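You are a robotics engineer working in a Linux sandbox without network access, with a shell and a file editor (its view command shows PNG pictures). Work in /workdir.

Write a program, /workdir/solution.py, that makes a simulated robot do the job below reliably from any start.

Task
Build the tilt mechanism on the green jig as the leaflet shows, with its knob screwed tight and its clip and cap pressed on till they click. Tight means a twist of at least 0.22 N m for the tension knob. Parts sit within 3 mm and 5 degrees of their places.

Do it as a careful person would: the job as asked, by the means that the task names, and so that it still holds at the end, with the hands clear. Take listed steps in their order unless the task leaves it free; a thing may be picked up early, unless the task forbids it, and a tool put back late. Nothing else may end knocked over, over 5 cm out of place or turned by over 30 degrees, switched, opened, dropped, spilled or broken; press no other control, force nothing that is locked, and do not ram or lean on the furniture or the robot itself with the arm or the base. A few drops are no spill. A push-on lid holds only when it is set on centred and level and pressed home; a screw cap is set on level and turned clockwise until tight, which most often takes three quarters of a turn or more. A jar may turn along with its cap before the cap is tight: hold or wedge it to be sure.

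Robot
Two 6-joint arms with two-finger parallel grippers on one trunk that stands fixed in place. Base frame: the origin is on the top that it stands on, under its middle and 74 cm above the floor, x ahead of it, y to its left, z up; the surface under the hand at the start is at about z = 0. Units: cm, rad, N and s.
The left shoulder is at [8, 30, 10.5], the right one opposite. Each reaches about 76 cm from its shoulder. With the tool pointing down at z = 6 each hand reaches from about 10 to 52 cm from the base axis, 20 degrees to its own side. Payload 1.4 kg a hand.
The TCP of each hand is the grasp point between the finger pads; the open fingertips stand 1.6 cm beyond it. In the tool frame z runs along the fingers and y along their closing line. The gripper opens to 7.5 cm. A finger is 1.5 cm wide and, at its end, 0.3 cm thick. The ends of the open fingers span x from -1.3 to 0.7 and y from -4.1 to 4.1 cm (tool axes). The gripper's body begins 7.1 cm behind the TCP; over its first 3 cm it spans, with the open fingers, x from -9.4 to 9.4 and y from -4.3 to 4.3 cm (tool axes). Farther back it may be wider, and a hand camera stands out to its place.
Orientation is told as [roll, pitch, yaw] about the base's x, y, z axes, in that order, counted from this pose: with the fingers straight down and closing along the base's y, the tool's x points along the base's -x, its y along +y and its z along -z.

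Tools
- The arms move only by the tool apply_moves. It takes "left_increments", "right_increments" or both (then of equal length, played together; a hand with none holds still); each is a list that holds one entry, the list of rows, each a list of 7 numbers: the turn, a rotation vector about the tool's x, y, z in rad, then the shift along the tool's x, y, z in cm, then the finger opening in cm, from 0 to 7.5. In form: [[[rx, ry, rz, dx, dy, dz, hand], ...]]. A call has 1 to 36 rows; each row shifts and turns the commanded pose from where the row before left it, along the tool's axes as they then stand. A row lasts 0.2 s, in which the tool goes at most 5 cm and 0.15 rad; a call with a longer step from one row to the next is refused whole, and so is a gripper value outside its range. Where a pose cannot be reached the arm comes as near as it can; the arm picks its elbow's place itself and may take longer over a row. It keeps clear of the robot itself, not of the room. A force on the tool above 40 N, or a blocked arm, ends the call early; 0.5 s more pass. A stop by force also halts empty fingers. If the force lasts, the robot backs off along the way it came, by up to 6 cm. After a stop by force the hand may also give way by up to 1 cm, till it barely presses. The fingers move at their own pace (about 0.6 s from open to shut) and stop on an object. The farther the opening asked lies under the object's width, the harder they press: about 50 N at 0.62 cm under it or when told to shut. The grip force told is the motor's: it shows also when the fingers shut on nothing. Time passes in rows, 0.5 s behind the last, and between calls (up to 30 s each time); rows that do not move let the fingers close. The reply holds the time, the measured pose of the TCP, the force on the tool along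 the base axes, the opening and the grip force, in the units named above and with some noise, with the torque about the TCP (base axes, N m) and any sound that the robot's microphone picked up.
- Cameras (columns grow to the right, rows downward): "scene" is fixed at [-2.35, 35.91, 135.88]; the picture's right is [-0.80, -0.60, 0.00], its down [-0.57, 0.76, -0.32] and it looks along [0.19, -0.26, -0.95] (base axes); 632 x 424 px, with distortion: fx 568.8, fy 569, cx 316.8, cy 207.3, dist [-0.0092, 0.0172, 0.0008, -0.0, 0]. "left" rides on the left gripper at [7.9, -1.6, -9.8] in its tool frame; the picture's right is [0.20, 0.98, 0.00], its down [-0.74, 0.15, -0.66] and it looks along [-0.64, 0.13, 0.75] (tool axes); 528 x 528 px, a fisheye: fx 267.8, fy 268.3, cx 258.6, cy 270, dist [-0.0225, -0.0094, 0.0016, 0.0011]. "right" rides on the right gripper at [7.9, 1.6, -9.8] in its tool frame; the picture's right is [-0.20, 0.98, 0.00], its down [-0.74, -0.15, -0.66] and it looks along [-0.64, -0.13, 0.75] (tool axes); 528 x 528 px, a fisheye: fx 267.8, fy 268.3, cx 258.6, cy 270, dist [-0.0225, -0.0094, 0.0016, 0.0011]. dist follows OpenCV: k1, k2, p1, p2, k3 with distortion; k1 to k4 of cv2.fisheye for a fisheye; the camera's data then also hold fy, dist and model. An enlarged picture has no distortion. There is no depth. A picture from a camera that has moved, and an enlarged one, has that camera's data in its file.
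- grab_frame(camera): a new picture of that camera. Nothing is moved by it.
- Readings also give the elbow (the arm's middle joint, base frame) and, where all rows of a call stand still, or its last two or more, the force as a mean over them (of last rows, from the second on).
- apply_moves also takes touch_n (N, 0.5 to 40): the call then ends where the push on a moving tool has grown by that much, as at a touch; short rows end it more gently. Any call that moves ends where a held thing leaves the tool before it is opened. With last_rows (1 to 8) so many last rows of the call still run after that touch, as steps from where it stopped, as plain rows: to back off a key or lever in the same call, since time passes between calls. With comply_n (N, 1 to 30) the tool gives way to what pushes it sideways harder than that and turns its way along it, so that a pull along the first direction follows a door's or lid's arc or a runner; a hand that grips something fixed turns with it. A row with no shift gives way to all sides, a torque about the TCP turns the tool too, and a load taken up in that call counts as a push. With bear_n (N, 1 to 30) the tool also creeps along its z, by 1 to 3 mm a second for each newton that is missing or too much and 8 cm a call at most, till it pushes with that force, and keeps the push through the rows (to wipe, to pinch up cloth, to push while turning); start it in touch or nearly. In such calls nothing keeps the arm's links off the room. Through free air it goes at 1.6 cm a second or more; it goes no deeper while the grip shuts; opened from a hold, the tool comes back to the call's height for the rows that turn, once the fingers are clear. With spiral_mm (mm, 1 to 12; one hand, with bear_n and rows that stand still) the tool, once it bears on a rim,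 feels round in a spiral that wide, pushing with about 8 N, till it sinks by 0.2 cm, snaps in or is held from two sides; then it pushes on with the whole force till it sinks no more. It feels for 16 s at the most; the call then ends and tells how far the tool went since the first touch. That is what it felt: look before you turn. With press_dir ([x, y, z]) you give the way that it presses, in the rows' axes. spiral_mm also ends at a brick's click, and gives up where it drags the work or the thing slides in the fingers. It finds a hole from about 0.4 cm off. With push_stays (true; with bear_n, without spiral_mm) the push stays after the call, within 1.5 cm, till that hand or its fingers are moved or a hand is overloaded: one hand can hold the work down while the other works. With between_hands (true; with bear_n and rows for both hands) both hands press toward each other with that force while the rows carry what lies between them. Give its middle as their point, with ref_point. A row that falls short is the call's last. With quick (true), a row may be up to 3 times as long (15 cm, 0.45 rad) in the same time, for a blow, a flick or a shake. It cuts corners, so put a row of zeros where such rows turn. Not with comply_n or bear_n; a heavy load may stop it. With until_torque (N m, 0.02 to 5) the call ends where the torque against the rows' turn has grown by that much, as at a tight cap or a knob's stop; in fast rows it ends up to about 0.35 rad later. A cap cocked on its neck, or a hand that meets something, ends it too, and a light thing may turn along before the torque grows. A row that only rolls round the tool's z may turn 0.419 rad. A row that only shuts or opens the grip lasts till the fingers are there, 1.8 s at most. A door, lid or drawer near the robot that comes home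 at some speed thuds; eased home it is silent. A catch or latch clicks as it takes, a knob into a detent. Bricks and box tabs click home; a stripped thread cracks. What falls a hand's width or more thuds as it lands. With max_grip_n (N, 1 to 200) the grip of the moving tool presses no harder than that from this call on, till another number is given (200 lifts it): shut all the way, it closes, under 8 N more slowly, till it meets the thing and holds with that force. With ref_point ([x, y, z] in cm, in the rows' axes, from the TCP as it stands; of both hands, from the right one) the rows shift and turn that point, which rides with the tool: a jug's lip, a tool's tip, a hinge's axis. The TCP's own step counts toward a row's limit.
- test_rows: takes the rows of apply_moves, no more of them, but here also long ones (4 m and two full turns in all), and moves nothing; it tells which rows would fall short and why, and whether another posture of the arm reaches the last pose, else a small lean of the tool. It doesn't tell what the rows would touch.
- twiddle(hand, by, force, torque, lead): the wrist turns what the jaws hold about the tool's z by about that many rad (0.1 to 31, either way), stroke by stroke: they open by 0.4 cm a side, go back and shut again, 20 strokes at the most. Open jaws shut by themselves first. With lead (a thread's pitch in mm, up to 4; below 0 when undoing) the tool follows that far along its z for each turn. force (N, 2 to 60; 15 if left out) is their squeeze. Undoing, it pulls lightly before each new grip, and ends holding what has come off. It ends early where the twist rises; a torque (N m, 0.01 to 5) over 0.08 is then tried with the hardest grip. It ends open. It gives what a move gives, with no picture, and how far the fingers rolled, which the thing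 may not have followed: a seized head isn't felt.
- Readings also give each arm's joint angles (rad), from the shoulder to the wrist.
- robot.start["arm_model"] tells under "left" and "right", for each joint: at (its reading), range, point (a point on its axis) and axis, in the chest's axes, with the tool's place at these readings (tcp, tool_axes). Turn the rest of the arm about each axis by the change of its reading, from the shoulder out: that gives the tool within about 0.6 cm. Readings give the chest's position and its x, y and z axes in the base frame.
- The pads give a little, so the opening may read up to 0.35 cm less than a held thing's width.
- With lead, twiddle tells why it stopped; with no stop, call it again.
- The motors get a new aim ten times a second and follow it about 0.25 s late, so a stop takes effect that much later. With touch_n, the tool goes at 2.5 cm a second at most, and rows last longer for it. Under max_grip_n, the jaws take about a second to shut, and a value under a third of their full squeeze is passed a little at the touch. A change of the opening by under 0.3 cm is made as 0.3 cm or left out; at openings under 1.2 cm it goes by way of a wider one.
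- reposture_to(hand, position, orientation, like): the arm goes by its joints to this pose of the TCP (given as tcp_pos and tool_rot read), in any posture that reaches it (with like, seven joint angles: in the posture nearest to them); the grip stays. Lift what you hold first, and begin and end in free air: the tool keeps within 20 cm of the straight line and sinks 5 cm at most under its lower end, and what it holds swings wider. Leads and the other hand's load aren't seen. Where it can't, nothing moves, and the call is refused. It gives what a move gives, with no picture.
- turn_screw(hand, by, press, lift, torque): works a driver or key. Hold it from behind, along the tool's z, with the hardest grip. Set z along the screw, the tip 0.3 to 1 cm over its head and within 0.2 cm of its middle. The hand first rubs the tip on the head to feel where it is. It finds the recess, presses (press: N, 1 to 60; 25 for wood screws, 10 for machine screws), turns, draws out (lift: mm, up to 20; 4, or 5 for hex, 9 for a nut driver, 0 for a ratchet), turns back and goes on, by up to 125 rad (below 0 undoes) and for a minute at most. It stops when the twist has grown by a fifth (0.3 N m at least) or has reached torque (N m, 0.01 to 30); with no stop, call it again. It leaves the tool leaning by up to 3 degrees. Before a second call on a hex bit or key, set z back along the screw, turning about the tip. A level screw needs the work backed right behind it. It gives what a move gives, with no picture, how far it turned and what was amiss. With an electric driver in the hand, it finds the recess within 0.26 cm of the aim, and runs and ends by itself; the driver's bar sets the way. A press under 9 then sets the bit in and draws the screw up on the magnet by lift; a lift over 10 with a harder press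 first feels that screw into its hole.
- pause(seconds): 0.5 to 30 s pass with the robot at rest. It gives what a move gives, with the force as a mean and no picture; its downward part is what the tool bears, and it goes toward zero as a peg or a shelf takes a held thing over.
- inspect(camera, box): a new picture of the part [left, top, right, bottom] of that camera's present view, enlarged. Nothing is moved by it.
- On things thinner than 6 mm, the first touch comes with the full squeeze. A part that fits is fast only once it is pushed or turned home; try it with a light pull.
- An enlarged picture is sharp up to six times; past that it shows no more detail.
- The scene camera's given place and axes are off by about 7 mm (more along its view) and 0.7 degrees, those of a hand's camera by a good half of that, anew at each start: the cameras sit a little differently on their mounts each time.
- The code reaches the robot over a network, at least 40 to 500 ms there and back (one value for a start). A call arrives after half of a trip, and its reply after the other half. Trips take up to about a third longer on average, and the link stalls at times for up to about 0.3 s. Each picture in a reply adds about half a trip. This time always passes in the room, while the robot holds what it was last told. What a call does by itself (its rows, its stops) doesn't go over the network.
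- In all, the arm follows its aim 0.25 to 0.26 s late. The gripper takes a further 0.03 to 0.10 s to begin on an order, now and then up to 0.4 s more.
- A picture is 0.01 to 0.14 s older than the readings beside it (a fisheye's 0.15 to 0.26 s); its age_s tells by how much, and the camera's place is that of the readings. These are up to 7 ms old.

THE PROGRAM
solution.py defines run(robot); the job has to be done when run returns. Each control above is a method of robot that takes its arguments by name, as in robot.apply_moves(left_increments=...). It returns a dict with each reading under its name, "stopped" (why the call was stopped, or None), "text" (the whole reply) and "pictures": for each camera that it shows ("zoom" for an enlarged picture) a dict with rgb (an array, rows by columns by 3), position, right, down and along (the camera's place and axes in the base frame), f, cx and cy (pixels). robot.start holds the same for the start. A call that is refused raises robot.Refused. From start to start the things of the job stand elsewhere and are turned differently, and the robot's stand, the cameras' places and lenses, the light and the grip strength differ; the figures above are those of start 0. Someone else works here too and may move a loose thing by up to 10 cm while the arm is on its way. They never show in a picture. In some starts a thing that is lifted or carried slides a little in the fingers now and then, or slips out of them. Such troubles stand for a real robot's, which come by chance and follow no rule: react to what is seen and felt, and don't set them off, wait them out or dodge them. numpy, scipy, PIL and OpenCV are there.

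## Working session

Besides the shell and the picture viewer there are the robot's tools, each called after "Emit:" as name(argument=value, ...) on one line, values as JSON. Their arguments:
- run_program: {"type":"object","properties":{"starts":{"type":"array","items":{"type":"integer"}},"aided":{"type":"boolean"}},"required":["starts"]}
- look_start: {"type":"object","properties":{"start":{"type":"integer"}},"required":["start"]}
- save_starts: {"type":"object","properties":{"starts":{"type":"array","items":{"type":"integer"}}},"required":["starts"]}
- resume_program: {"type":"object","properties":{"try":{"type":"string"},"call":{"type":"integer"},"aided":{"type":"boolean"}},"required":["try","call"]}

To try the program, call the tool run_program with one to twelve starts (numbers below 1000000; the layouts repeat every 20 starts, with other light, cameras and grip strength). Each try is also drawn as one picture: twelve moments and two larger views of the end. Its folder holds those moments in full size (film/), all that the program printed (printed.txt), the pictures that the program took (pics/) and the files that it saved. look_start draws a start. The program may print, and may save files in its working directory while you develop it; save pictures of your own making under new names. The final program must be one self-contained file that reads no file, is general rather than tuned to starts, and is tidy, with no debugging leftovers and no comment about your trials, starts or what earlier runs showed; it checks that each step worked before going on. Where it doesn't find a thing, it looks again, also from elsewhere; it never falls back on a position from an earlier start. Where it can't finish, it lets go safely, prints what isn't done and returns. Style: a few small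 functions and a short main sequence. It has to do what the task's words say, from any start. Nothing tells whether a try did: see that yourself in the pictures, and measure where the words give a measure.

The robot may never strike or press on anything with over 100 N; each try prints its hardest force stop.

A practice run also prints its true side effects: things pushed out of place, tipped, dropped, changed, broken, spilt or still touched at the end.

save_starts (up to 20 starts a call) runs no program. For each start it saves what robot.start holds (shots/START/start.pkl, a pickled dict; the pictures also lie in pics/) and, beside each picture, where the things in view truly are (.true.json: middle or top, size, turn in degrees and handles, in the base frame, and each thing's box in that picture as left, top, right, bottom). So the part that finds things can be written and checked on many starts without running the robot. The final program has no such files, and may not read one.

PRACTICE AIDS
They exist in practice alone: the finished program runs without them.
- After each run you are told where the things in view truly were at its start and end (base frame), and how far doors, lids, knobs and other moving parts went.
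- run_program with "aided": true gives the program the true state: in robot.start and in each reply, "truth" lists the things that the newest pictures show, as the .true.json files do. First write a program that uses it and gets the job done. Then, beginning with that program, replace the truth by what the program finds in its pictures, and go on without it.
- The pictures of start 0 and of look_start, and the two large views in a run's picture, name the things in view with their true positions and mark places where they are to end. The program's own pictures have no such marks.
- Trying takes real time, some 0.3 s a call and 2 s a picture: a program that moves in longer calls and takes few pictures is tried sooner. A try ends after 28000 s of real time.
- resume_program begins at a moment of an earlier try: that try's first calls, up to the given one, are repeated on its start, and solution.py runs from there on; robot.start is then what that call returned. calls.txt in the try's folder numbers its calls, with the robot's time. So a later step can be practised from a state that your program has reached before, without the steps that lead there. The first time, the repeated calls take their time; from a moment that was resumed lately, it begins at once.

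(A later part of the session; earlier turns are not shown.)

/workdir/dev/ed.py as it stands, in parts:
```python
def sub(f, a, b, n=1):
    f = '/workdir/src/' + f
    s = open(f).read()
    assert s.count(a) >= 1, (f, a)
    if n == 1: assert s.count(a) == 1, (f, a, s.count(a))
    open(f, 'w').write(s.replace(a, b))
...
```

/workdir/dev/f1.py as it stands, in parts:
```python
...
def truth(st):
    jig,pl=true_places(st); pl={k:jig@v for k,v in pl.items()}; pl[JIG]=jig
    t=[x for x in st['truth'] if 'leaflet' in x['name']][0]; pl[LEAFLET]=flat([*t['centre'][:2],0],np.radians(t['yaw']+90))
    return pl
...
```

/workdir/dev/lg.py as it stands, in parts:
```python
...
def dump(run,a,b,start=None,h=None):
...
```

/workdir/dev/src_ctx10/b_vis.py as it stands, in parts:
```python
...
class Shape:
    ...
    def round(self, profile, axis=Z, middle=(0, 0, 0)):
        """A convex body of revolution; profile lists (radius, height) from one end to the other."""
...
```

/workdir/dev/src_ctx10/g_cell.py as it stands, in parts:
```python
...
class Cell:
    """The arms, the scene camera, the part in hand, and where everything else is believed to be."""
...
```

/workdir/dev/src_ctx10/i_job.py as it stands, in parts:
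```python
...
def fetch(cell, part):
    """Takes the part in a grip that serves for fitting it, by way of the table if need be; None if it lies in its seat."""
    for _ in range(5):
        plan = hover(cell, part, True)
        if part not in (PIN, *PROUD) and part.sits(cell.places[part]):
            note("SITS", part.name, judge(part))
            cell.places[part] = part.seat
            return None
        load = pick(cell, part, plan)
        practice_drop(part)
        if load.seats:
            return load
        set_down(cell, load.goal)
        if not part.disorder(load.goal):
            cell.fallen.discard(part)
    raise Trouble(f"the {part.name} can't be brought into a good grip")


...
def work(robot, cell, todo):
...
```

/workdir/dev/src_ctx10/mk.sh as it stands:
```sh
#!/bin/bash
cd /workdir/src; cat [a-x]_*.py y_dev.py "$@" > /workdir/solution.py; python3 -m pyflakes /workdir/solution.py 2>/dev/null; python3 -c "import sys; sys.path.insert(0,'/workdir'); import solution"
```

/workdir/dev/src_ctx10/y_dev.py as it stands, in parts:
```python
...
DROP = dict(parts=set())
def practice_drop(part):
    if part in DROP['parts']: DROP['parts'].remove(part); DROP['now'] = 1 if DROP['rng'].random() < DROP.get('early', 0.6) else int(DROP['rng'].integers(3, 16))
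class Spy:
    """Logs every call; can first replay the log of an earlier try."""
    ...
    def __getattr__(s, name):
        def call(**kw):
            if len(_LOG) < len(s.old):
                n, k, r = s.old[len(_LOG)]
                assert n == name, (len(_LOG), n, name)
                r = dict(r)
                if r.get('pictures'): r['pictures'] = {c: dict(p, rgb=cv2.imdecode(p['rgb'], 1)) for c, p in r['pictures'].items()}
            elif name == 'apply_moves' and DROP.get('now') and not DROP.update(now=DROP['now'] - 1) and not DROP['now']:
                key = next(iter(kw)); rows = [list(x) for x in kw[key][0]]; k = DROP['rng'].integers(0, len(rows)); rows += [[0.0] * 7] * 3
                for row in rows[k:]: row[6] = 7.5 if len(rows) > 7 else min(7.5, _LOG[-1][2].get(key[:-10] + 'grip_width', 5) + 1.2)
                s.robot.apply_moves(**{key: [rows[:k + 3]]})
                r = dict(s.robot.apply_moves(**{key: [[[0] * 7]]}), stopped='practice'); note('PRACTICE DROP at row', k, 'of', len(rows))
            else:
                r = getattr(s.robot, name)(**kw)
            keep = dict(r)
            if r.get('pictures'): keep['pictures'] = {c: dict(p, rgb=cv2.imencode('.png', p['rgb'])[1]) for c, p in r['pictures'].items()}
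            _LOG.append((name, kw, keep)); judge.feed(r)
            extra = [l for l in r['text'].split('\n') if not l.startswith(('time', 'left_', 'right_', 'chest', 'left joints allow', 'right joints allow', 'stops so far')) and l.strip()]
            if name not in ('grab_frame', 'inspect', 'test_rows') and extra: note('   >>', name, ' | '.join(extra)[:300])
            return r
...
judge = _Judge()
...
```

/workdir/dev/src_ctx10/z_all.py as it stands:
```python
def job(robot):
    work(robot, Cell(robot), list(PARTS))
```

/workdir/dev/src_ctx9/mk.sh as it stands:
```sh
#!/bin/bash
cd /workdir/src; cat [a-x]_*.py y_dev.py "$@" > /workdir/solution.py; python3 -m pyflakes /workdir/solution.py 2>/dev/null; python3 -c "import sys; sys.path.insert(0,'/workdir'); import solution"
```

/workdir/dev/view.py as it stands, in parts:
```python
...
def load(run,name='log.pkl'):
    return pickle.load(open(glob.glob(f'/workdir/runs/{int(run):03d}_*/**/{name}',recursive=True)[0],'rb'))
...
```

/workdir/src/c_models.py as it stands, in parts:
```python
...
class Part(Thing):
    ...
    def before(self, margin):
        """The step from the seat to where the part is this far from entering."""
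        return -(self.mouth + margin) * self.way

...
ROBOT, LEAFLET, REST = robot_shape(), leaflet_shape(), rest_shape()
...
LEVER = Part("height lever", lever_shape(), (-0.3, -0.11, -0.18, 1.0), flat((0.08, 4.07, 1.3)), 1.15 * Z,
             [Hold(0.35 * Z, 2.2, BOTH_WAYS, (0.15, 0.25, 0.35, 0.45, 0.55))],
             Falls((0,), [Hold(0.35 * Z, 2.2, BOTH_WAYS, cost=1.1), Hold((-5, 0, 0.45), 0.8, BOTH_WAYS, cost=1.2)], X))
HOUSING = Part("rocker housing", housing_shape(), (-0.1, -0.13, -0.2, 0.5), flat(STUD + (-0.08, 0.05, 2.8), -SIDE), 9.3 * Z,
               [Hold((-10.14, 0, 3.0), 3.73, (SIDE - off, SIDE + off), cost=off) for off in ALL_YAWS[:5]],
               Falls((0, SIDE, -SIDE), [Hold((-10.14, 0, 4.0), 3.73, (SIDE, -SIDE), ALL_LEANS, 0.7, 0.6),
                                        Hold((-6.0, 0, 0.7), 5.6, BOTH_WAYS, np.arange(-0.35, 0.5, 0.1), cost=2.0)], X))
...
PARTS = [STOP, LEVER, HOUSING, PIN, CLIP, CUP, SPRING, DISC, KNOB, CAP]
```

```bash
cd /workdir/src; PYTHONPATH=/workdir/dev python3 - <<'EOF'
from ed import *
sub('i_job.py','practice_drop(part)','practice_drop(load)')
sub('y_dev.py','''def practice_drop(part):
    if part in DROP['parts']: DROP['parts'].remove(part); DROP['now'] = 1 if DROP['rng'].random() < DROP.get('early', 0.6) else int(DROP['rng'].integers(3, 16))
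''','''def practice_drop(load):
    if load.part in DROP['parts'] and (load.seats or not DROP.get('late')):
        DROP['parts'].remove(load.part); DROP['now'] = 1 if DROP['rng'].random() < DROP.get('early', 0.6) else int(DROP['rng'].integers(2, DROP.get('last', 16)))
_CUR = {}
_search, _close_ups, _examine_fallen = search, close_ups, examine_fallen
def search(cell, camera, thing, near=None):
    _CUR['cell'] = cell; return _search(cell, camera, thing, near)
def close_ups(*a):
    _CUR['pics'] = _close_ups(*a); return _CUR['pics']
def examine_fallen(camera, part, guess, *a):
    fit = _examine_fallen(camera, part, guess, *a); t = judge.truth.get(part.name)
    if t is not None and 'cell' in _CUR:
        cell = _CUR['cell']; enc = lambda d: dict(d, rgb=cv2.imencode('.png', d['rgb'])[1]); _os.makedirs('cases', exist_ok=True)
        whole = next(r['pictures'][k['camera']] for n, k, r in _LOG[::-1] if n == 'grab_frame')
        _pk.dump(dict(part=part.name, guess=guess, reach=1.2 + part.size / 8, places={k.name: v for k, v in cell.places.items()}, base=cell.base,
            leaflet=cell.fixtures.get(LEAFLET), rest=cell.fixtures.get(REST), pics=[enc(p.data) for p in _CUR['pics']], whole=whole, cam=_CUR['pics'][0].pose,
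            hand=None if camera.name == 'scene' else (round(camera.width, 1), camera.side, camera.tool), before=enc(cell.before.data),
            true=np.array(t['centre']) - judge.jig, tilt=t['tilt'], yaw=t['yaw'], size=t.get('size'), share=fit.share, pose=fit.pose), open(f'cases/{len(_LOG):04d}.pkl', 'wb'))
    return fit
''')
sub('y_dev.py',"k = DROP['rng'].integers(0, len(rows));","k = DROP['rng'].integers(int(len(rows) * DROP.get('late', 0)), len(rows));")
open('z_late.py','w').write('''
def job(robot):
    seed = 1 + int(robot.start['pictures']['scene']['rgb'].sum())
    DROP.clear(); DROP.update(rng=np.random.default_rng(seed), late=0.55, early=0.7, last=6, parts=[LEVER, HOUSING, HOUSING])
    work(robot, Cell(robot), PARTS[:3])
''')
EOF
./mk.sh z_late.py
```

```text
(no output)
```

Emit:
run_program(starts=[180,181,182,183,184,186,188,189], aided=true)

```text
start 180: the program ran to its end; ended at 1021 s after 625 calls; force stops 0; side effects: none; picture: runs/033_start180/film.png
truly, at the start (base frame, cm): rubber stop middle [30.2, 16.3, 0.7], turned -146.0 degrees; height lever middle [27.5, 36.7, 0.7], turned -161.0 degrees; rocker housing middle [49.9, 32.4, 2.6], turned 78.0 degrees; pivot pin middle [34.2, -20.2, 2.6], turned -101.0 degrees; spring cup middle [21.8, -9.9, 0.6], turned -140.0 degrees; tension spring middle [9.6, -15.9, 2.0], turned -120.0 degrees; thrust disc middle [27.1, -36.6, 0.5], turned -142.0 degrees; pin clip middle [33.4, -24.9, 3.8], turned -101.0 degrees; tension knob middle [47.5, -23.8, 1.5], turned 35.0 degrees; knob cap middle [22.3, -1.3, 0.9], turned 166.0 degrees; pin rest middle [33.9, -22.6, 1.4], turned -101.0 degrees; mounting plate middle [41.4, -2.0, 6.6], turned -90.0 degrees; stock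 box middle [69.9, 45.0, 4.5], turned -87.0 degrees; stock box middle [68.9, -48.0, 5.0], turned -92.0 degrees; tilt mechanism leaflet middle [65.0, -2.6, 13.3], turned -92.0 degrees
truly, at the end (base frame, cm): height lever middle [35.9, 2.0, 2.0], turned -90.0 degrees; rocker housing middle [41.4, -1.9, 5.4], turned -90.0 degrees; pivot pin middle [34.2, -20.2, 2.6], turned -101.0 degrees; spring cup middle [21.8, -9.9, 0.6], turned -140.0 degrees; tension spring middle [9.6, -15.9, 2.0], turned -120.0 degrees; thrust disc middle [27.1, -36.6, 0.5], turned -142.0 degrees; pin clip middle [33.4, -24.9, 3.8], turned -101.0 degrees; tension knob middle [47.5, -23.8, 1.5], turned 35.0 degrees; knob cap middle [22.3, -1.3, 0.9], turned 166.0 degrees; pin rest middle [33.9, -22.6, 1.4], turned -101.0 degrees
Trying again: the height lever is no longer under the hand.
Trying again: the height lever has slipped out of the fingers.
Trying again: the height lever isn't between the fingers.
Trying again: the height lever isn't between the fingers.
Trying again: the rocker housing has slipped out of the fingers.
Trying again: the rocker housing isn't between the fingers.
Trying again: the rocker housing isn't between the fingers.

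start 181: the program ran to its end; ended at 941 s after 518 calls; force stops 0; side effects: none; picture: runs/033_start181/film.png
truly, at the start (base frame, cm): rubber stop middle [22.2, 30.6, 0.7], turned 83.0 degrees; height lever middle [46.3, 47.8, 0.7], turned -12.0 degrees; rocker housing middle [39.7, 30.4, 2.6], turned -6.0 degrees; pivot pin middle [33.0, -13.9, 2.6], turned -113.0 degrees; spring cup middle [20.6, 4.0, 0.6], turned -25.0 degrees; tension spring middle [50.9, -10.3, 2.0], turned -3.0 degrees; thrust disc middle [43.4, -8.0, 0.5], turned -2.0 degrees; pin clip middle [31.2, -18.4, 3.8], turned -113.0 degrees; tension knob middle [55.6, -17.5, 1.5], turned 64.0 degrees; knob cap middle [27.1, 15.0, 0.9], turned 81.0 degrees; pin rest middle [32.2, -16.2, 1.4], turned -113.0 degrees; mounting plate middle [41.4, 8.0, 6.6], turned -90.0 degrees; stock box middle [68.9, -38.0, 5.0], turned -92.0 degrees; tilt mechanism leaflet middle [66.7, 10.1, 13.3], turned -91.0 degrees; stock box middle [69.9, 55.0, 4.5], turned -87.0 degrees
truly, at the end (base frame, cm): height lever middle [36.0, 12.0, 2.0], turned -90.0 degrees; rocker housing middle [41.4, 8.1, 5.4], turned -90.0 degrees; pivot pin middle [33.0, -13.9, 2.6], turned -113.0 degrees; spring cup middle [20.6, 4.0, 0.6], turned -25.0 degrees; tension spring middle [50.9, -10.3, 2.0], turned -3.0 degrees; thrust disc middle [43.4, -8.0, 0.5], turned -2.0 degrees; pin clip middle [31.2, -18.4, 3.8], turned -113.0 degrees; tension knob middle [55.6, -17.5, 1.5], turned 64.0 degrees; knob cap middle [19.5, 16.3, 0.9], turned 96.0 degrees; pin rest middle [32.2, -16.2, 1.4], turned -113.0 degrees
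Trying again: the height lever isn't between the fingers.
Trying again: the rocker housing has slipped out of the fingers.
Trying again: the rocker housing has slipped out of the fingers.

start 182: the program ran to its end; ended at 878 s after 529 calls; force stops 0; side effects: none; picture: runs/033_start182/film.png
truly, at the start (base frame, cm): rubber stop middle [41.9, 25.4, 0.7], turned 79.0 degrees; height lever middle [37.0, 49.8, 0.7], turned 147.0 degrees; rocker housing middle [33.2, 32.7, 2.6], turned 7.0 degrees; pivot pin middle [25.0, -1.7, 2.6], turned -102.0 degrees; spring cup middle [47.9, -9.5, 0.6], turned 15.0 degrees; tension spring middle [38.2, -15.2, 2.0], turned 67.0 degrees; thrust disc middle [56.1, -19.6, 0.5], turned -110.0 degrees; pin clip middle [24.1, -6.4, 3.8], turned -102.0 degrees; tension knob middle [40.7, -28.7, 1.5], turned 121.0 degrees; knob cap middle [55.7, 40.1, 0.9], turned 6.0 degrees; mounting plate middle [41.4, 8.0, 6.6], turned -90.0 degrees; stock box middle [68.9, -38.0, 5.0], turned -92.0 degrees; pin rest middle [24.6, -4.1, 1.4], turned -102.0 degrees; tilt mechanism leaflet middle [63.6, 6.0, 13.3], turned -87.0 degrees; stock box middle [69.9, 55.0, 4.5], turned -87.0 degrees
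truly, at the end (base frame, cm): height lever middle [36.0, 11.9, 2.0], turned -90.0 degrees; rocker housing middle [41.4, 8.0, 5.4], turned -90.0 degrees; pivot pin middle [25.0, -1.7, 2.6], turned -102.0 degrees; spring cup middle [47.9, -9.5, 0.6], turned 15.0 degrees; tension spring middle [38.2, -15.2, 2.0], turned 67.0 degrees; thrust disc middle [56.1, -19.6, 0.5], turned -110.0 degrees; pin clip middle [24.1, -6.4, 3.8], turned -102.0 degrees; tension knob middle [40.7, -28.7, 1.5], turned 121.0 degrees; knob cap middle [55.7, 40.1, 0.9], turned 6.0 degrees
Trying again: the height lever isn't between the fingers.
Trying again: the rocker housing has slipped out of the fingers.
Trying again: the rocker housing has slipped out of the fingers.

start 183: the program ran to its end; ended at 715 s after 499 calls; force stops 0; side effects: none; picture: runs/033_start183/film.png
truly, at the start (base frame, cm): rubber stop middle [28.4, 2.9, 0.7], turned -34.0 degrees; height lever middle [30.0, 39.6, 0.7], turned 51.0 degrees; rocker housing middle [49.0, 31.4, 2.6], turned 63.0 degrees; pivot pin middle [36.7, -9.7, 2.6], turned -111.0 degrees; spring cup middle [17.9, -9.7, 0.6], turned -97.0 degrees; tension spring middle [52.4, -10.0, 2.0], turned 134.0 degrees; thrust disc middle [30.1, -22.6, 0.5], turned -167.0 degrees; pin clip middle [35.2, -14.3, 3.8], turned -111.0 degrees; tension knob middle [20.6, 6.1, 1.5], turned 1.0 degrees; knob cap middle [30.7, 24.0, 0.9], turned 63.0 degrees; pin rest middle [36.0, -12.0, 1.4], turned -111.0 degrees; mounting plate middle [41.4, 8.0, 6.6], turned -90.0 degrees; stock box middle [68.9, -38.0, 5.0], turned -92.0 degrees; tilt mechanism leaflet middle [66.8, 8.0, 13.3], turned -90.0 degrees; stock box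 middle [69.9, 55.0, 4.5], turned -87.0 degrees
truly, at the end (base frame, cm): height lever middle [35.8, 12.0, 2.0], turned -91.0 degrees; rocker housing middle [41.4, 8.1, 5.4], turned -90.0 degrees; pivot pin middle [36.7, -9.7, 2.6], turned -111.0 degrees; spring cup middle [17.9, -9.7, 0.6], turned -97.0 degrees; tension spring middle [52.4, -10.0, 2.0], turned 134.0 degrees; thrust disc middle [30.1, -22.6, 0.5], turned -167.0 degrees; pin clip middle [35.2, -14.3, 3.8], turned -111.0 degrees; tension knob middle [20.6, 6.1, 1.5], turned 1.0 degrees; knob cap middle [30.7, 24.0, 0.9], turned 63.0 degrees
Trying again: the height lever has slipped out of the fingers.
Trying again: the rocker housing isn't between the fingers.
Trying again: the rocker housing has slipped out of the fingers.

start 184: the program ran to its end; ended at 1067 s after 558 calls; force stops 0; side effects: none; picture: runs/033_start184/film.png
truly, at the start (base frame, cm): rubber stop middle [51.5, 12.7, 0.7], turned 0.0 degrees; height lever middle [30.2, 36.5, 0.7], turned -77.0 degrees; rocker housing middle [32.1, 19.7, 2.6], turned 32.0 degrees; pivot pin middle [41.3, -22.5, 2.6], turned -103.0 degrees; spring cup middle [26.7, -32.5, 0.6], turned 111.0 degrees; tension spring middle [42.5, -44.1, 2.0], turned -52.0 degrees; thrust disc middle [52.7, -26.6, 0.5], turned -162.0 degrees; pin clip middle [40.3, -27.3, 3.8], turned -103.0 degrees; tension knob middle [25.0, -6.0, 1.5], turned -87.0 degrees; knob cap middle [47.2, 17.5, 0.9], turned -38.0 degrees; pin rest middle [40.8, -24.9, 1.4], turned -103.0 degrees; mounting plate middle [41.4, -2.0, 6.6], turned -90.0 degrees; stock box middle [69.9, 45.0, 4.5], turned -87.0 degrees; stock box middle [68.9,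 -48.0, 5.0], turned -92.0 degrees; tilt mechanism leaflet middle [66.8, -2.0, 13.3], turned -90.0 degrees
truly, at the end (base frame, cm): height lever middle [36.0, 1.9, 2.0], turned -90.0 degrees; rocker housing middle [41.4, -1.9, 5.4], turned -90.0 degrees; pivot pin middle [41.3, -22.5, 2.6], turned -103.0 degrees; spring cup middle [26.7, -32.5, 0.6], turned 111.0 degrees; tension spring middle [42.5, -44.1, 2.0], turned -52.0 degrees; thrust disc middle [52.7, -26.6, 0.5], turned -162.0 degrees; pin clip middle [40.3, -27.3, 3.8], turned -103.0 degrees; tension knob middle [25.0, -6.0, 1.5], turned -87.0 degrees; knob cap middle [47.2, 17.5, 0.9], turned -38.0 degrees
Trying again: the height lever has slipped out of the fingers.
Trying again: the rocker housing isn't between the fingers.
Trying again: the rocker housing is no longer under the hand.
Trying again: the rocker housing has slipped out of the fingers.

start 186: the program ran to its end; ended at 801 s after 552 calls; force stops 0; side effects: none; picture: runs/033_start186/film.png
truly, at the start (base frame, cm): rubber stop middle [22.2, 9.6, 0.7], turned 127.0 degrees; height lever middle [52.6, 48.8, 0.7], turned -148.0 degrees; rocker housing middle [44.7, 32.3, 2.6], turned 164.0 degrees; pivot pin middle [34.5, -10.1, 2.6], turned -76.0 degrees; spring cup middle [15.0, -2.2, 0.6], turned -149.0 degrees; tension spring middle [43.0, -23.4, 2.0], turned 15.0 degrees; thrust disc middle [24.8, -31.0, 0.5], turned -169.0 degrees; pin clip middle [35.8, -14.8, 3.8], turned -76.0 degrees; tension knob middle [42.2, -33.3, 1.5], turned 119.0 degrees; knob cap middle [23.5, 24.5, 0.9], turned -125.0 degrees; pin rest middle [35.2, -12.4, 1.4], turned -76.0 degrees; mounting plate middle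 [41.4, 8.0, 6.6], turned -90.0 degrees; stock box middle [68.9, -38.0, 5.0], turned -92.0 degrees; tilt mechanism leaflet middle [66.2, 5.8, 13.3], turned -91.0 degrees; stock box middle [69.9, 55.0, 4.5], turned -87.0 degrees
truly, at the end (base frame, cm): height lever middle [36.1, 12.0, 2.0], turned -90.0 degrees; rocker housing middle [41.4, 8.1, 5.4], turned -90.0 degrees; pivot pin middle [34.5, -10.1, 2.6], turned -76.0 degrees; spring cup middle [15.0, -2.2, 0.6], turned -149.0 degrees; tension spring middle [43.0, -23.4, 2.0], turned 15.0 degrees; thrust disc middle [24.8, -31.0, 0.5], turned -169.0 degrees; pin clip middle [35.8, -14.8, 3.8], turned -76.0 degrees; tension knob middle [42.2, -33.3, 1.5], turned 119.0 degrees; knob cap middle [23.5, 24.5, 0.9], turned -125.0 degrees
Trying again: the height lever isn't between the fingers.
Trying again: the height lever isn't between the fingers.
Trying again: the rocker housing has slipped out of the fingers.
Trying again: the rocker housing has slipped out of the fingers.

start 188: the program ran to its end; ended at 777 s after 523 calls; force stops 0; side effects: none; picture: runs/033_start188/film.png
truly, at the start (base frame, cm): rubber stop middle [31.5, 45.5, 0.7], turned 108.0 degrees; height lever middle [48.4, 39.8, 0.7], turned 151.0 degrees; rocker housing middle [20.9, 11.5, 2.6], turned 123.0 degrees; pivot pin middle [27.9, -3.6, 2.6], turned -84.0 degrees; spring cup middle [15.3, -11.7, 0.6], turned 29.0 degrees; tension spring middle [46.8, -13.2, 2.0], turned 16.0 degrees; thrust disc middle [24.0, -17.8, 0.5], turned -147.0 degrees; pin clip middle [28.6, -8.4, 3.8], turned -84.0 degrees; tension knob middle [39.1, -13.7, 1.5], turned -106.0 degrees; knob cap middle [53.2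, 23.9, 0.9], turned 95.0 degrees; mounting plate middle [41.4, 13.0, 6.6], turned -90.0 degrees; pin rest middle [28.3, -6.0, 1.4], turned -84.0 degrees; stock box middle [68.9, -33.0, 5.0], turned -92.0 degrees; tilt mechanism leaflet middle [66.8, 13.0, 13.3], turned -90.0 degrees; stock box middle [69.9, 60.0, 4.5], turned -87.0 degrees
truly, at the end (base frame, cm): height lever middle [35.8, 17.0, 2.0], turned -91.0 degrees; rocker housing middle [41.3, 13.0, 5.4], turned -90.0 degrees; pivot pin middle [27.9, -3.6, 2.6], turned -84.0 degrees; spring cup middle [15.3, -11.7, 0.6], turned 29.0 degrees; tension spring middle [46.8, -13.2, 2.0], turned 16.0 degrees; thrust disc middle [24.0, -17.8, 0.5], turned -147.0 degrees; pin clip middle [28.6, -8.4, 3.8], turned -84.0 degrees; tension knob middle [39.1, -13.7, 1.5], turned -106.0 degrees; knob cap middle [53.9, 25.3, 0.9], turned 92.0 degrees
Trying again: the height lever isn't between the fingers.
Trying again: the rocker housing isn't between the fingers.
Trying again: the rocker housing has slipped out of the fingers.

start 189: the program ran to its end; ended at 717 s after 457 calls; force stops 0; side effects: none; picture: runs/033_start189/film.png
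truly, at the start (base frame, cm): rubber stop middle [36.2, -2.4, 0.7], turned -17.0 degrees; height lever middle [40.5, 52.8, 0.7], turned 143.0 degrees; rocker housing middle [40.1, 31.4, 2.6], turned -5.0 degrees; pivot pin middle [27.1, -2.1, 2.6], turned -118.0 degrees; spring cup middle [20.5, 16.6, 0.6], turned 121.0 degrees; tension spring middle [27.4, -23.9, 2.0], turned 164.0 degrees; thrust disc middle [41.9, -14.5, 0.5], turned 124.0 degrees; pin clip middle [25.0, -6.4, 3.8], turned -118.0 degrees; tension knob middle [50.9, -19.7, 1.5], turned 88.0 degrees; knob cap middle [18.4, 35.2, 0.9], turned 106.0 degrees; mounting plate middle [41.4, 13.0, 6.6], turned -90.0 degrees; tilt mechanism leaflet middle [65.0, 18.3, 13.3], turned -92.0 degrees; stock box middle [68.9, -33.0, 5.0], turned -92.0 degrees; pin rest middle [26.1, -4.3, 1.4], turned -118.0 degrees; stock box middle [69.9, 60.0, 4.5], turned -87.0 degrees
truly, at the end (base frame, cm): height lever middle [35.9, 17.0, 2.0], turned -90.0 degrees; rocker housing middle [41.4, 13.1, 5.4], turned -90.0 degrees; pivot pin middle [27.1, -2.1, 2.6], turned -118.0 degrees; spring cup middle [20.5, 16.6, 0.6], turned 121.0 degrees; tension spring middle [27.4, -23.9, 2.0], turned 164.0 degrees; thrust disc middle [41.9, -14.5, 0.5], turned 124.0 degrees; pin clip middle [25.0, -6.4, 3.8], turned -118.0 degrees; tension knob middle [50.9, -19.7, 1.5], turned 88.0 degrees; knob cap middle [18.4, 35.2, 0.9], turned 106.0 degrees
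Trying again: the height lever isn't between the fingers.
Trying again: the rocker housing isn't between the fingers.
Trying again: the rocker housing has slipped out of the fingers.
```

```bash
cd /workdir/runs; awk '/CHECKPOINT height lever/{f=1} f' 033_start180/notes.txt | grep 'TROUBLE\|plan \|>>\| fallen\|hover\| grip \|sight\|PRACT\|CONFIRM\|NO PLAN\|HUNCH\|SITS\|route\|examine' | cut -c1-170
```

```text
 149 plan height lever 1.63 left 2.20 -1.26 0.25 [0.08 4.07 1.30] [0.00 0.00 0.00] goal tilt 0.00 True
 153 examine height lever left 0.63 151.12 [-12.38 33.47 -0.34] -72.93 RIGHT 0.36 -1.9
 155 examine height lever left 0.61 146.33 [-12.38 33.47 -0.34] -72.92 RIGHT 0.36 -1.9
 155 hover [-0.00 -0.00 -0.46 0.04 0.05 -0.33]
 159 sight height lever 0.15 63.86 [-0.00 0.01 1.74 -0.09 0.22 0.09] -0.25
 159 TROUBLE the height lever is no longer under the hand
 162 plan height lever 4.52 left 2.20 -1.27 0.15 [0.08 4.07 1.30] [0.00 0.00 0.00] goal tilt 0.00 True
 166 fallen height lever left 0.25 59.65 0 est-true [-8.58 0.90 -0.07] tilt 0 est tilt 0.00
 168 fallen height lever left 0.64 141.72 0 est-true [-0.10 0.02 -0.09] tilt 0 est tilt 0.24
 168 hover [0.31 0.14 18.40 10.84 -0.87 0.22]
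 170 plan height lever 1.51 left 2.20 -0.95 0.25 [0.08 4.07 1.30] [0.00 0.00 0.00] goal tilt 0.00 True
 174 fallen height lever left 0.70 168.53 0 est-true [0.19 0.39 -0.28] tilt 0 est tilt 0.07
 174 hover [-0.13 -0.12 1.74 0.42 0.46 -0.17]
 178 sight height lever 0.71 300.96 [0.12 0.03 -1.49 -0.45 -0.49 -0.01] -0.30
 189 sight height lever 0.68 275.08 [0.06 0.04 0.11 0.02 0.05 -0.02] -0.32
 191 grip 2.13 50.40 [-1.30 1.20 7.20] [0.22 0.00 2.03]
 195 PRACTICE DROP at row 9 of 20
 196 TROUBLE the height lever has slipped out of the fingers
 202 fallen height lever scene 0.53 120.22 0 est-true [-0.00 0.17 0.00] tilt 0 est tilt 0.02
 204 plan height lever 9.64 left 2.20 -0.29 0.45 [0.08 4.07 1.30] [0.00 0.00 0.00] goal tilt 0.00 True
 208 fallen height lever left 0.69 160.48 0 est-true [-0.16 0.06 0.08] tilt 0 est tilt 0.13
 208 hover [0.05 0.13 -1.94 -0.22 -0.28 0.06]
 213 sight height lever 0.81 327.95 [0.04 0.21 -0.04 0.07 -0.13 -0.33] -0.27
 224 sight height lever 0.74 293.66 [0.05 0.29 0.10 -0.06 -0.07 -0.45] -0.72
 235 grip 0.00 35.50 [-3.90 1.50 0.70] [2.33 0.00 3.24]
 235 TROUBLE the height lever isn't between the fingers
 241 fallen height lever scene 0.52 114.53 0 est-true [-0.01 0.16 0.00] tilt 0 est tilt 0.01
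 255 fallen height lever left 0.74 79.68 0 est-true [-0.08 0.02 -0.31] tilt 0 est tilt 0.10
 260 fallen height lever left 0.63 148.87 2 est-true [-0.40 0.56 1.39] tilt 0 est tilt 21.92
 262 plan height lever 3.96 left 2.20 -0.30 0.35 [-18.00 12.00 0.00] [0.00 0.00 0.00] goal tilt 0.00 False
 266 fallen height lever left 0.63 141.44 0 est-true [0.44 0.18 -0.15] tilt 0 est tilt 0.05
 266 hover [15.05 -15.95 3.12 1.27 0.20 -0.66]
 268 plan height lever 18.80 left 2.20 -0.31 0.45 [0.08 4.07 1.30] [0.00 0.00 0.00] goal tilt 0.00 True
 272 fallen height lever left 0.83 184.31 0 est-true [-0.09 -0.07 -0.24] tilt 0 est tilt 0.22
 272 hover [0.09 0.25 -0.97 -0.56 -0.34 -0.12]
 277 sight height lever 0.81 328.37 [-0.00 0.14 0.17 -0.03 -0.01 -0.01] -0.28
 288 sight height lever 0.73 288.16 [0.04 0.27 0.07 -0.03 -0.06 -0.37] -0.65
 299 grip 2.08 50.60 [2.60 0.60 1.10] [0.70 -0.01 3.27]
 300    >> apply_moves stopped in row 2 (left hand): the held thing left the tool; the commanded pose is now the measured one
 301 TROUBLE the height lever isn't between the fingers
 305 plan height lever 9.33 left 2.20 -0.33 0.15 [0.08 4.07 1.30] [0.00 0.00 0.00] goal tilt 0.00 True
 309 fallen height lever left 0.72 170.32 0 est-true [-0.15 0.06 -0.12] tilt 0 est tilt 0.02
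 309 hover [-0.08 -0.22 -0.03 0.54 -0.36 0.15]
 313 sight height lever 0.82 359.14 [0.13 0.28 0.01 0.10 -0.08 -0.16] -0.28
 324 sight height lever 0.85 361.65 [0.12 0.32 -0.05 -0.03 0.01 -0.15] -0.43
 328 grip 2.11 49.90 [3.90 -2.30 3.40] [0.35 0.00 3.19]
 361 sight height lever 0.72 162.00 [-0.19 2.44 -0.53 -0.01 -0.25 -0.14] 1.15
 361 CONFIRM height lever 0.72 [-0.19 2.44 -0.53 -0.01 -0.25 -0.14] TRUE [-5.40 4.00 2.00] yaw -90.0 tilt 0
 366 plan rocker housing 4.51 left 3.73 1.89 0.25 [-18.00 16.00 0.00] [0.00 0.00 0.00] goal tilt 0.00 False
 370 examine rocker housing left 0.97 241.48 [9.48 40.64 -0.18] 78.34 RIGHT 0.37 0.3
 370 hover [0.13 0.00 0.13 -0.24 0.21 -0.27]
 373 sight rocker housing 0.92 259.94 [0.07 0.03 -0.12 -0.01 -0.20 0.06] -0.13
 377 sight rocker housing 0.94 235.78 [0.11 0.31 -0.24 0.04 -0.01 0.01] -0.12
 379 grip 3.75 50.10 [1.50 1.10 2.50] [-9.01 -5.09 2.40]
 391 plan rocker housing 1.06 left 3.73 -0.79 0.45 [-0.08 -6.15 2.80] [0.00 0.00 0.00] goal tilt 0.00 True
 395 examine rocker housing left 0.88 338.53 [-17.93 15.81 0.01] -134.15 RIGHT 0.20 -0.2
 395 hover [0.09 -0.19 0.85 0.07 -0.19 0.01]
 398 sight rocker housing 0.84 315.20 [0.23 -0.04 -0.08 -0.08 -0.11 -0.07] -0.07
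 402 sight rocker housing 0.83 307.22 [-0.02 0.03 -0.00 0.01 -0.03 0.02] -0.04
 404 grip 3.78 50.10 [-2.30 1.20 -0.70] [1.47 -10.13 4.39]
 407 PRACTICE DROP at row 13 of 17
 408 TROUBLE the rocker housing has slipped out of the fingers
 413 fallen rocker housing scene 0.57 202.65 2 est-true [-0.62 0.47 0.65] tilt 46 est tilt 18.91
 415 plan rocker housing 3.51 left 3.73 -0.96 0.05 [-22.00 12.00 0.00] [0.00 0.00 0.00] goal tilt 0.00 False
 419 fallen rocker housing left 0.71 257.37 2 est-true [0.14 -0.12 0.24] tilt 46 est tilt 31.30
 419 hover [-15.46 -8.05 -4.63 0.98 -1.32 0.13]
 421 plan rocker housing 3.59 left 3.73 -0.99 0.05 [-22.00 12.00 0.00] [0.00 0.00 0.00] goal tilt 0.00 False
 425 fallen rocker housing left 0.78 280.48 2 est-true [-0.01 0.04 0.23] tilt 46 est tilt 41.33
 425 hover [-7.30 -7.17 -0.86 0.23 -0.24 0.12]
 428 sight rocker housing 0.54 199.54 [-0.31 0.36 0.17 -0.31 0.17 0.04] 2.30
 437 sight rocker housing 0.61 219.02 [-0.68 0.11 -0.78 0.10 0.24 0.11] 2.41
 441 grip 3.78 50.20 [-2.30 0.70 -0.10] [-0.03 -10.13 4.66]
 452 plan rocker housing 1.79 left 3.73 -0.79 0.45 [-0.08 -6.15 2.80] [0.00 0.00 0.00] goal tilt 0.00 True
 456 examine rocker housing left 0.88 334.41 [-21.74 11.98 0.08] -134.14 RIGHT 0.21 -0.1
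 456 hover [-0.02 -0.20 0.86 0.26 -0.02 0.08]
 459 sight rocker housing 0.85 314.36 [0.09 -0.03 -0.13 -0.02 -0.09 -0.05] 0.03
 465 sight rocker housing 0.84 309.53 [0.05 0.07 0.15 0.02 0.06 0.01] 0.05
 467 grip 3.78 49.80 [-1.60 0.80 -1.10] [1.57 -10.14 4.25]
 476 PRACTICE DROP at row 0 of 4
 478 TROUBLE the rocker housing isn't between the fingers
 483 fallen rocker housing scene 0.46 181.63 2 est-true [3.55 -2.67 -3.29] tilt 41 est tilt 27.25
 485 plan rocker housing 6.33 left 5.60 -1.61 0.45 [-22.00 12.00 0.00] [0.00 0.00 0.00] goal tilt 0.00 False
 490 fallen rocker housing left 0.69 234.47 2 est-true [4.88 -1.05 -4.01] tilt 43 est tilt 111.87
 490 hover [0.77 -88.44 -9.37 1.83 1.34 1.00]
 492 plan rocker housing 18.86 left 3.73 0.15 0.95 [-20.26 21.02 1.06] [0.00 0.00 0.00] goal tilt 0.40 False
 496 fallen rocker housing left 0.66 192.42 2 est-true [2.49 0.85 -1.52] tilt 26 est tilt 11.61
 496 hover [4.99 113.53 -31.07 0.02 0.34 -5.08]
 498 plan rocker housing 4.53 left 3.73 -0.34 0.45 [-10.00 20.00 0.00] [0.00 0.00 0.00] goal tilt 0.00 False
 502 fallen rocker housing left 0.93 347.07 2 est-true [-0.06 0.08 -0.01] tilt 26 est tilt 25.08
 502 hover [45.40 17.68 170.53 -8.40 -11.51 4.18]
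 504 plan rocker housing 5.66 left 3.73 -0.64 0.65 [-22.00 12.00 0.00] [0.00 0.00 0.00] goal tilt 0.00 False
 508 fallen rocker housing left 0.90 347.99 2 est-true [-0.16 0.06 0.06] tilt 26 est tilt 24.69
 508 hover [-0.47 -0.39 -0.36 -0.12 -0.00 0.09]
 511 sight rocker housing 0.90 344.41 [0.04 0.31 -0.03 -0.03 -0.06 -0.07] 5.67
 517 sight rocker housing 0.89 329.00 [-0.04 -0.24 0.07 0.01 -0.02 0.01] 5.68
 519 grip 3.67 50.00 [5.70 -2.30 3.70] [-0.02 -9.79 5.60]
 520    >> apply_moves stopped in row 5 (left hand): the held thing left the tool; the commanded pose is now the measured one
 521 TROUBLE the rocker housing isn't between the fingers
 525 plan rocker housing 5.45 left 3.73 -0.65 0.65 [-22.00 12.00 0.00] [0.00 0.00 0.00] goal tilt 0.00 False
 529 fallen rocker housing left 0.89 340.84 2 est-true [0.03 -0.00 -0.13] tilt 25 est tilt 24.62
 529 hover [-0.84 -0.09 0.23 0.81 1.10 -0.32]
 532 sight rocker housing 0.88 332.95 [0.04 0.02 0.13 -0.08 0.11 0.12] 5.53
 537 sight rocker housing 0.90 330.52 [0.15 -0.14 -0.21 -0.21 -0.18 -0.09] 5.45
 540 grip 3.67 49.50 [-3.40 1.80 -0.10] [-0.02 -9.78 5.63]
 550 plan rocker housing 1.79 left 3.73 -0.79 0.45 [-0.08 -6.15 2.80] [0.00 0.00 0.00] goal tilt 0.00 True
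 554 examine rocker housing left 0.85 326.02 [-22.13 12.17 0.08] -135.30 RIGHT 0.18 -0.3
 554 hover [-0.02 -0.15 -0.30 -0.13 0.17 0.08]
 557 sight rocker housing 0.85 318.28 [0.16 -0.02 -0.06 -0.06 -0.06 -0.05] 0.03
 561 sight rocker housing 0.84 309.34 [-0.01 -0.04 0.24 0.10 0.03 -0.00] 0.03
 563 grip 3.78 50.10 [-1.70 1.20 0.40] [1.39 -10.14 4.30]
 620 sight rocker housing 0.92 318.52 [0.10 -0.84 0.02 -0.09 -0.08 0.18] 2.89
 620 CONFIRM rocker housing 0.92 [0.10 -0.84 0.02 -0.09 -0.08 0.18] TRUE [0.00 0.10 5.40] yaw -90.0 tilt 0
```

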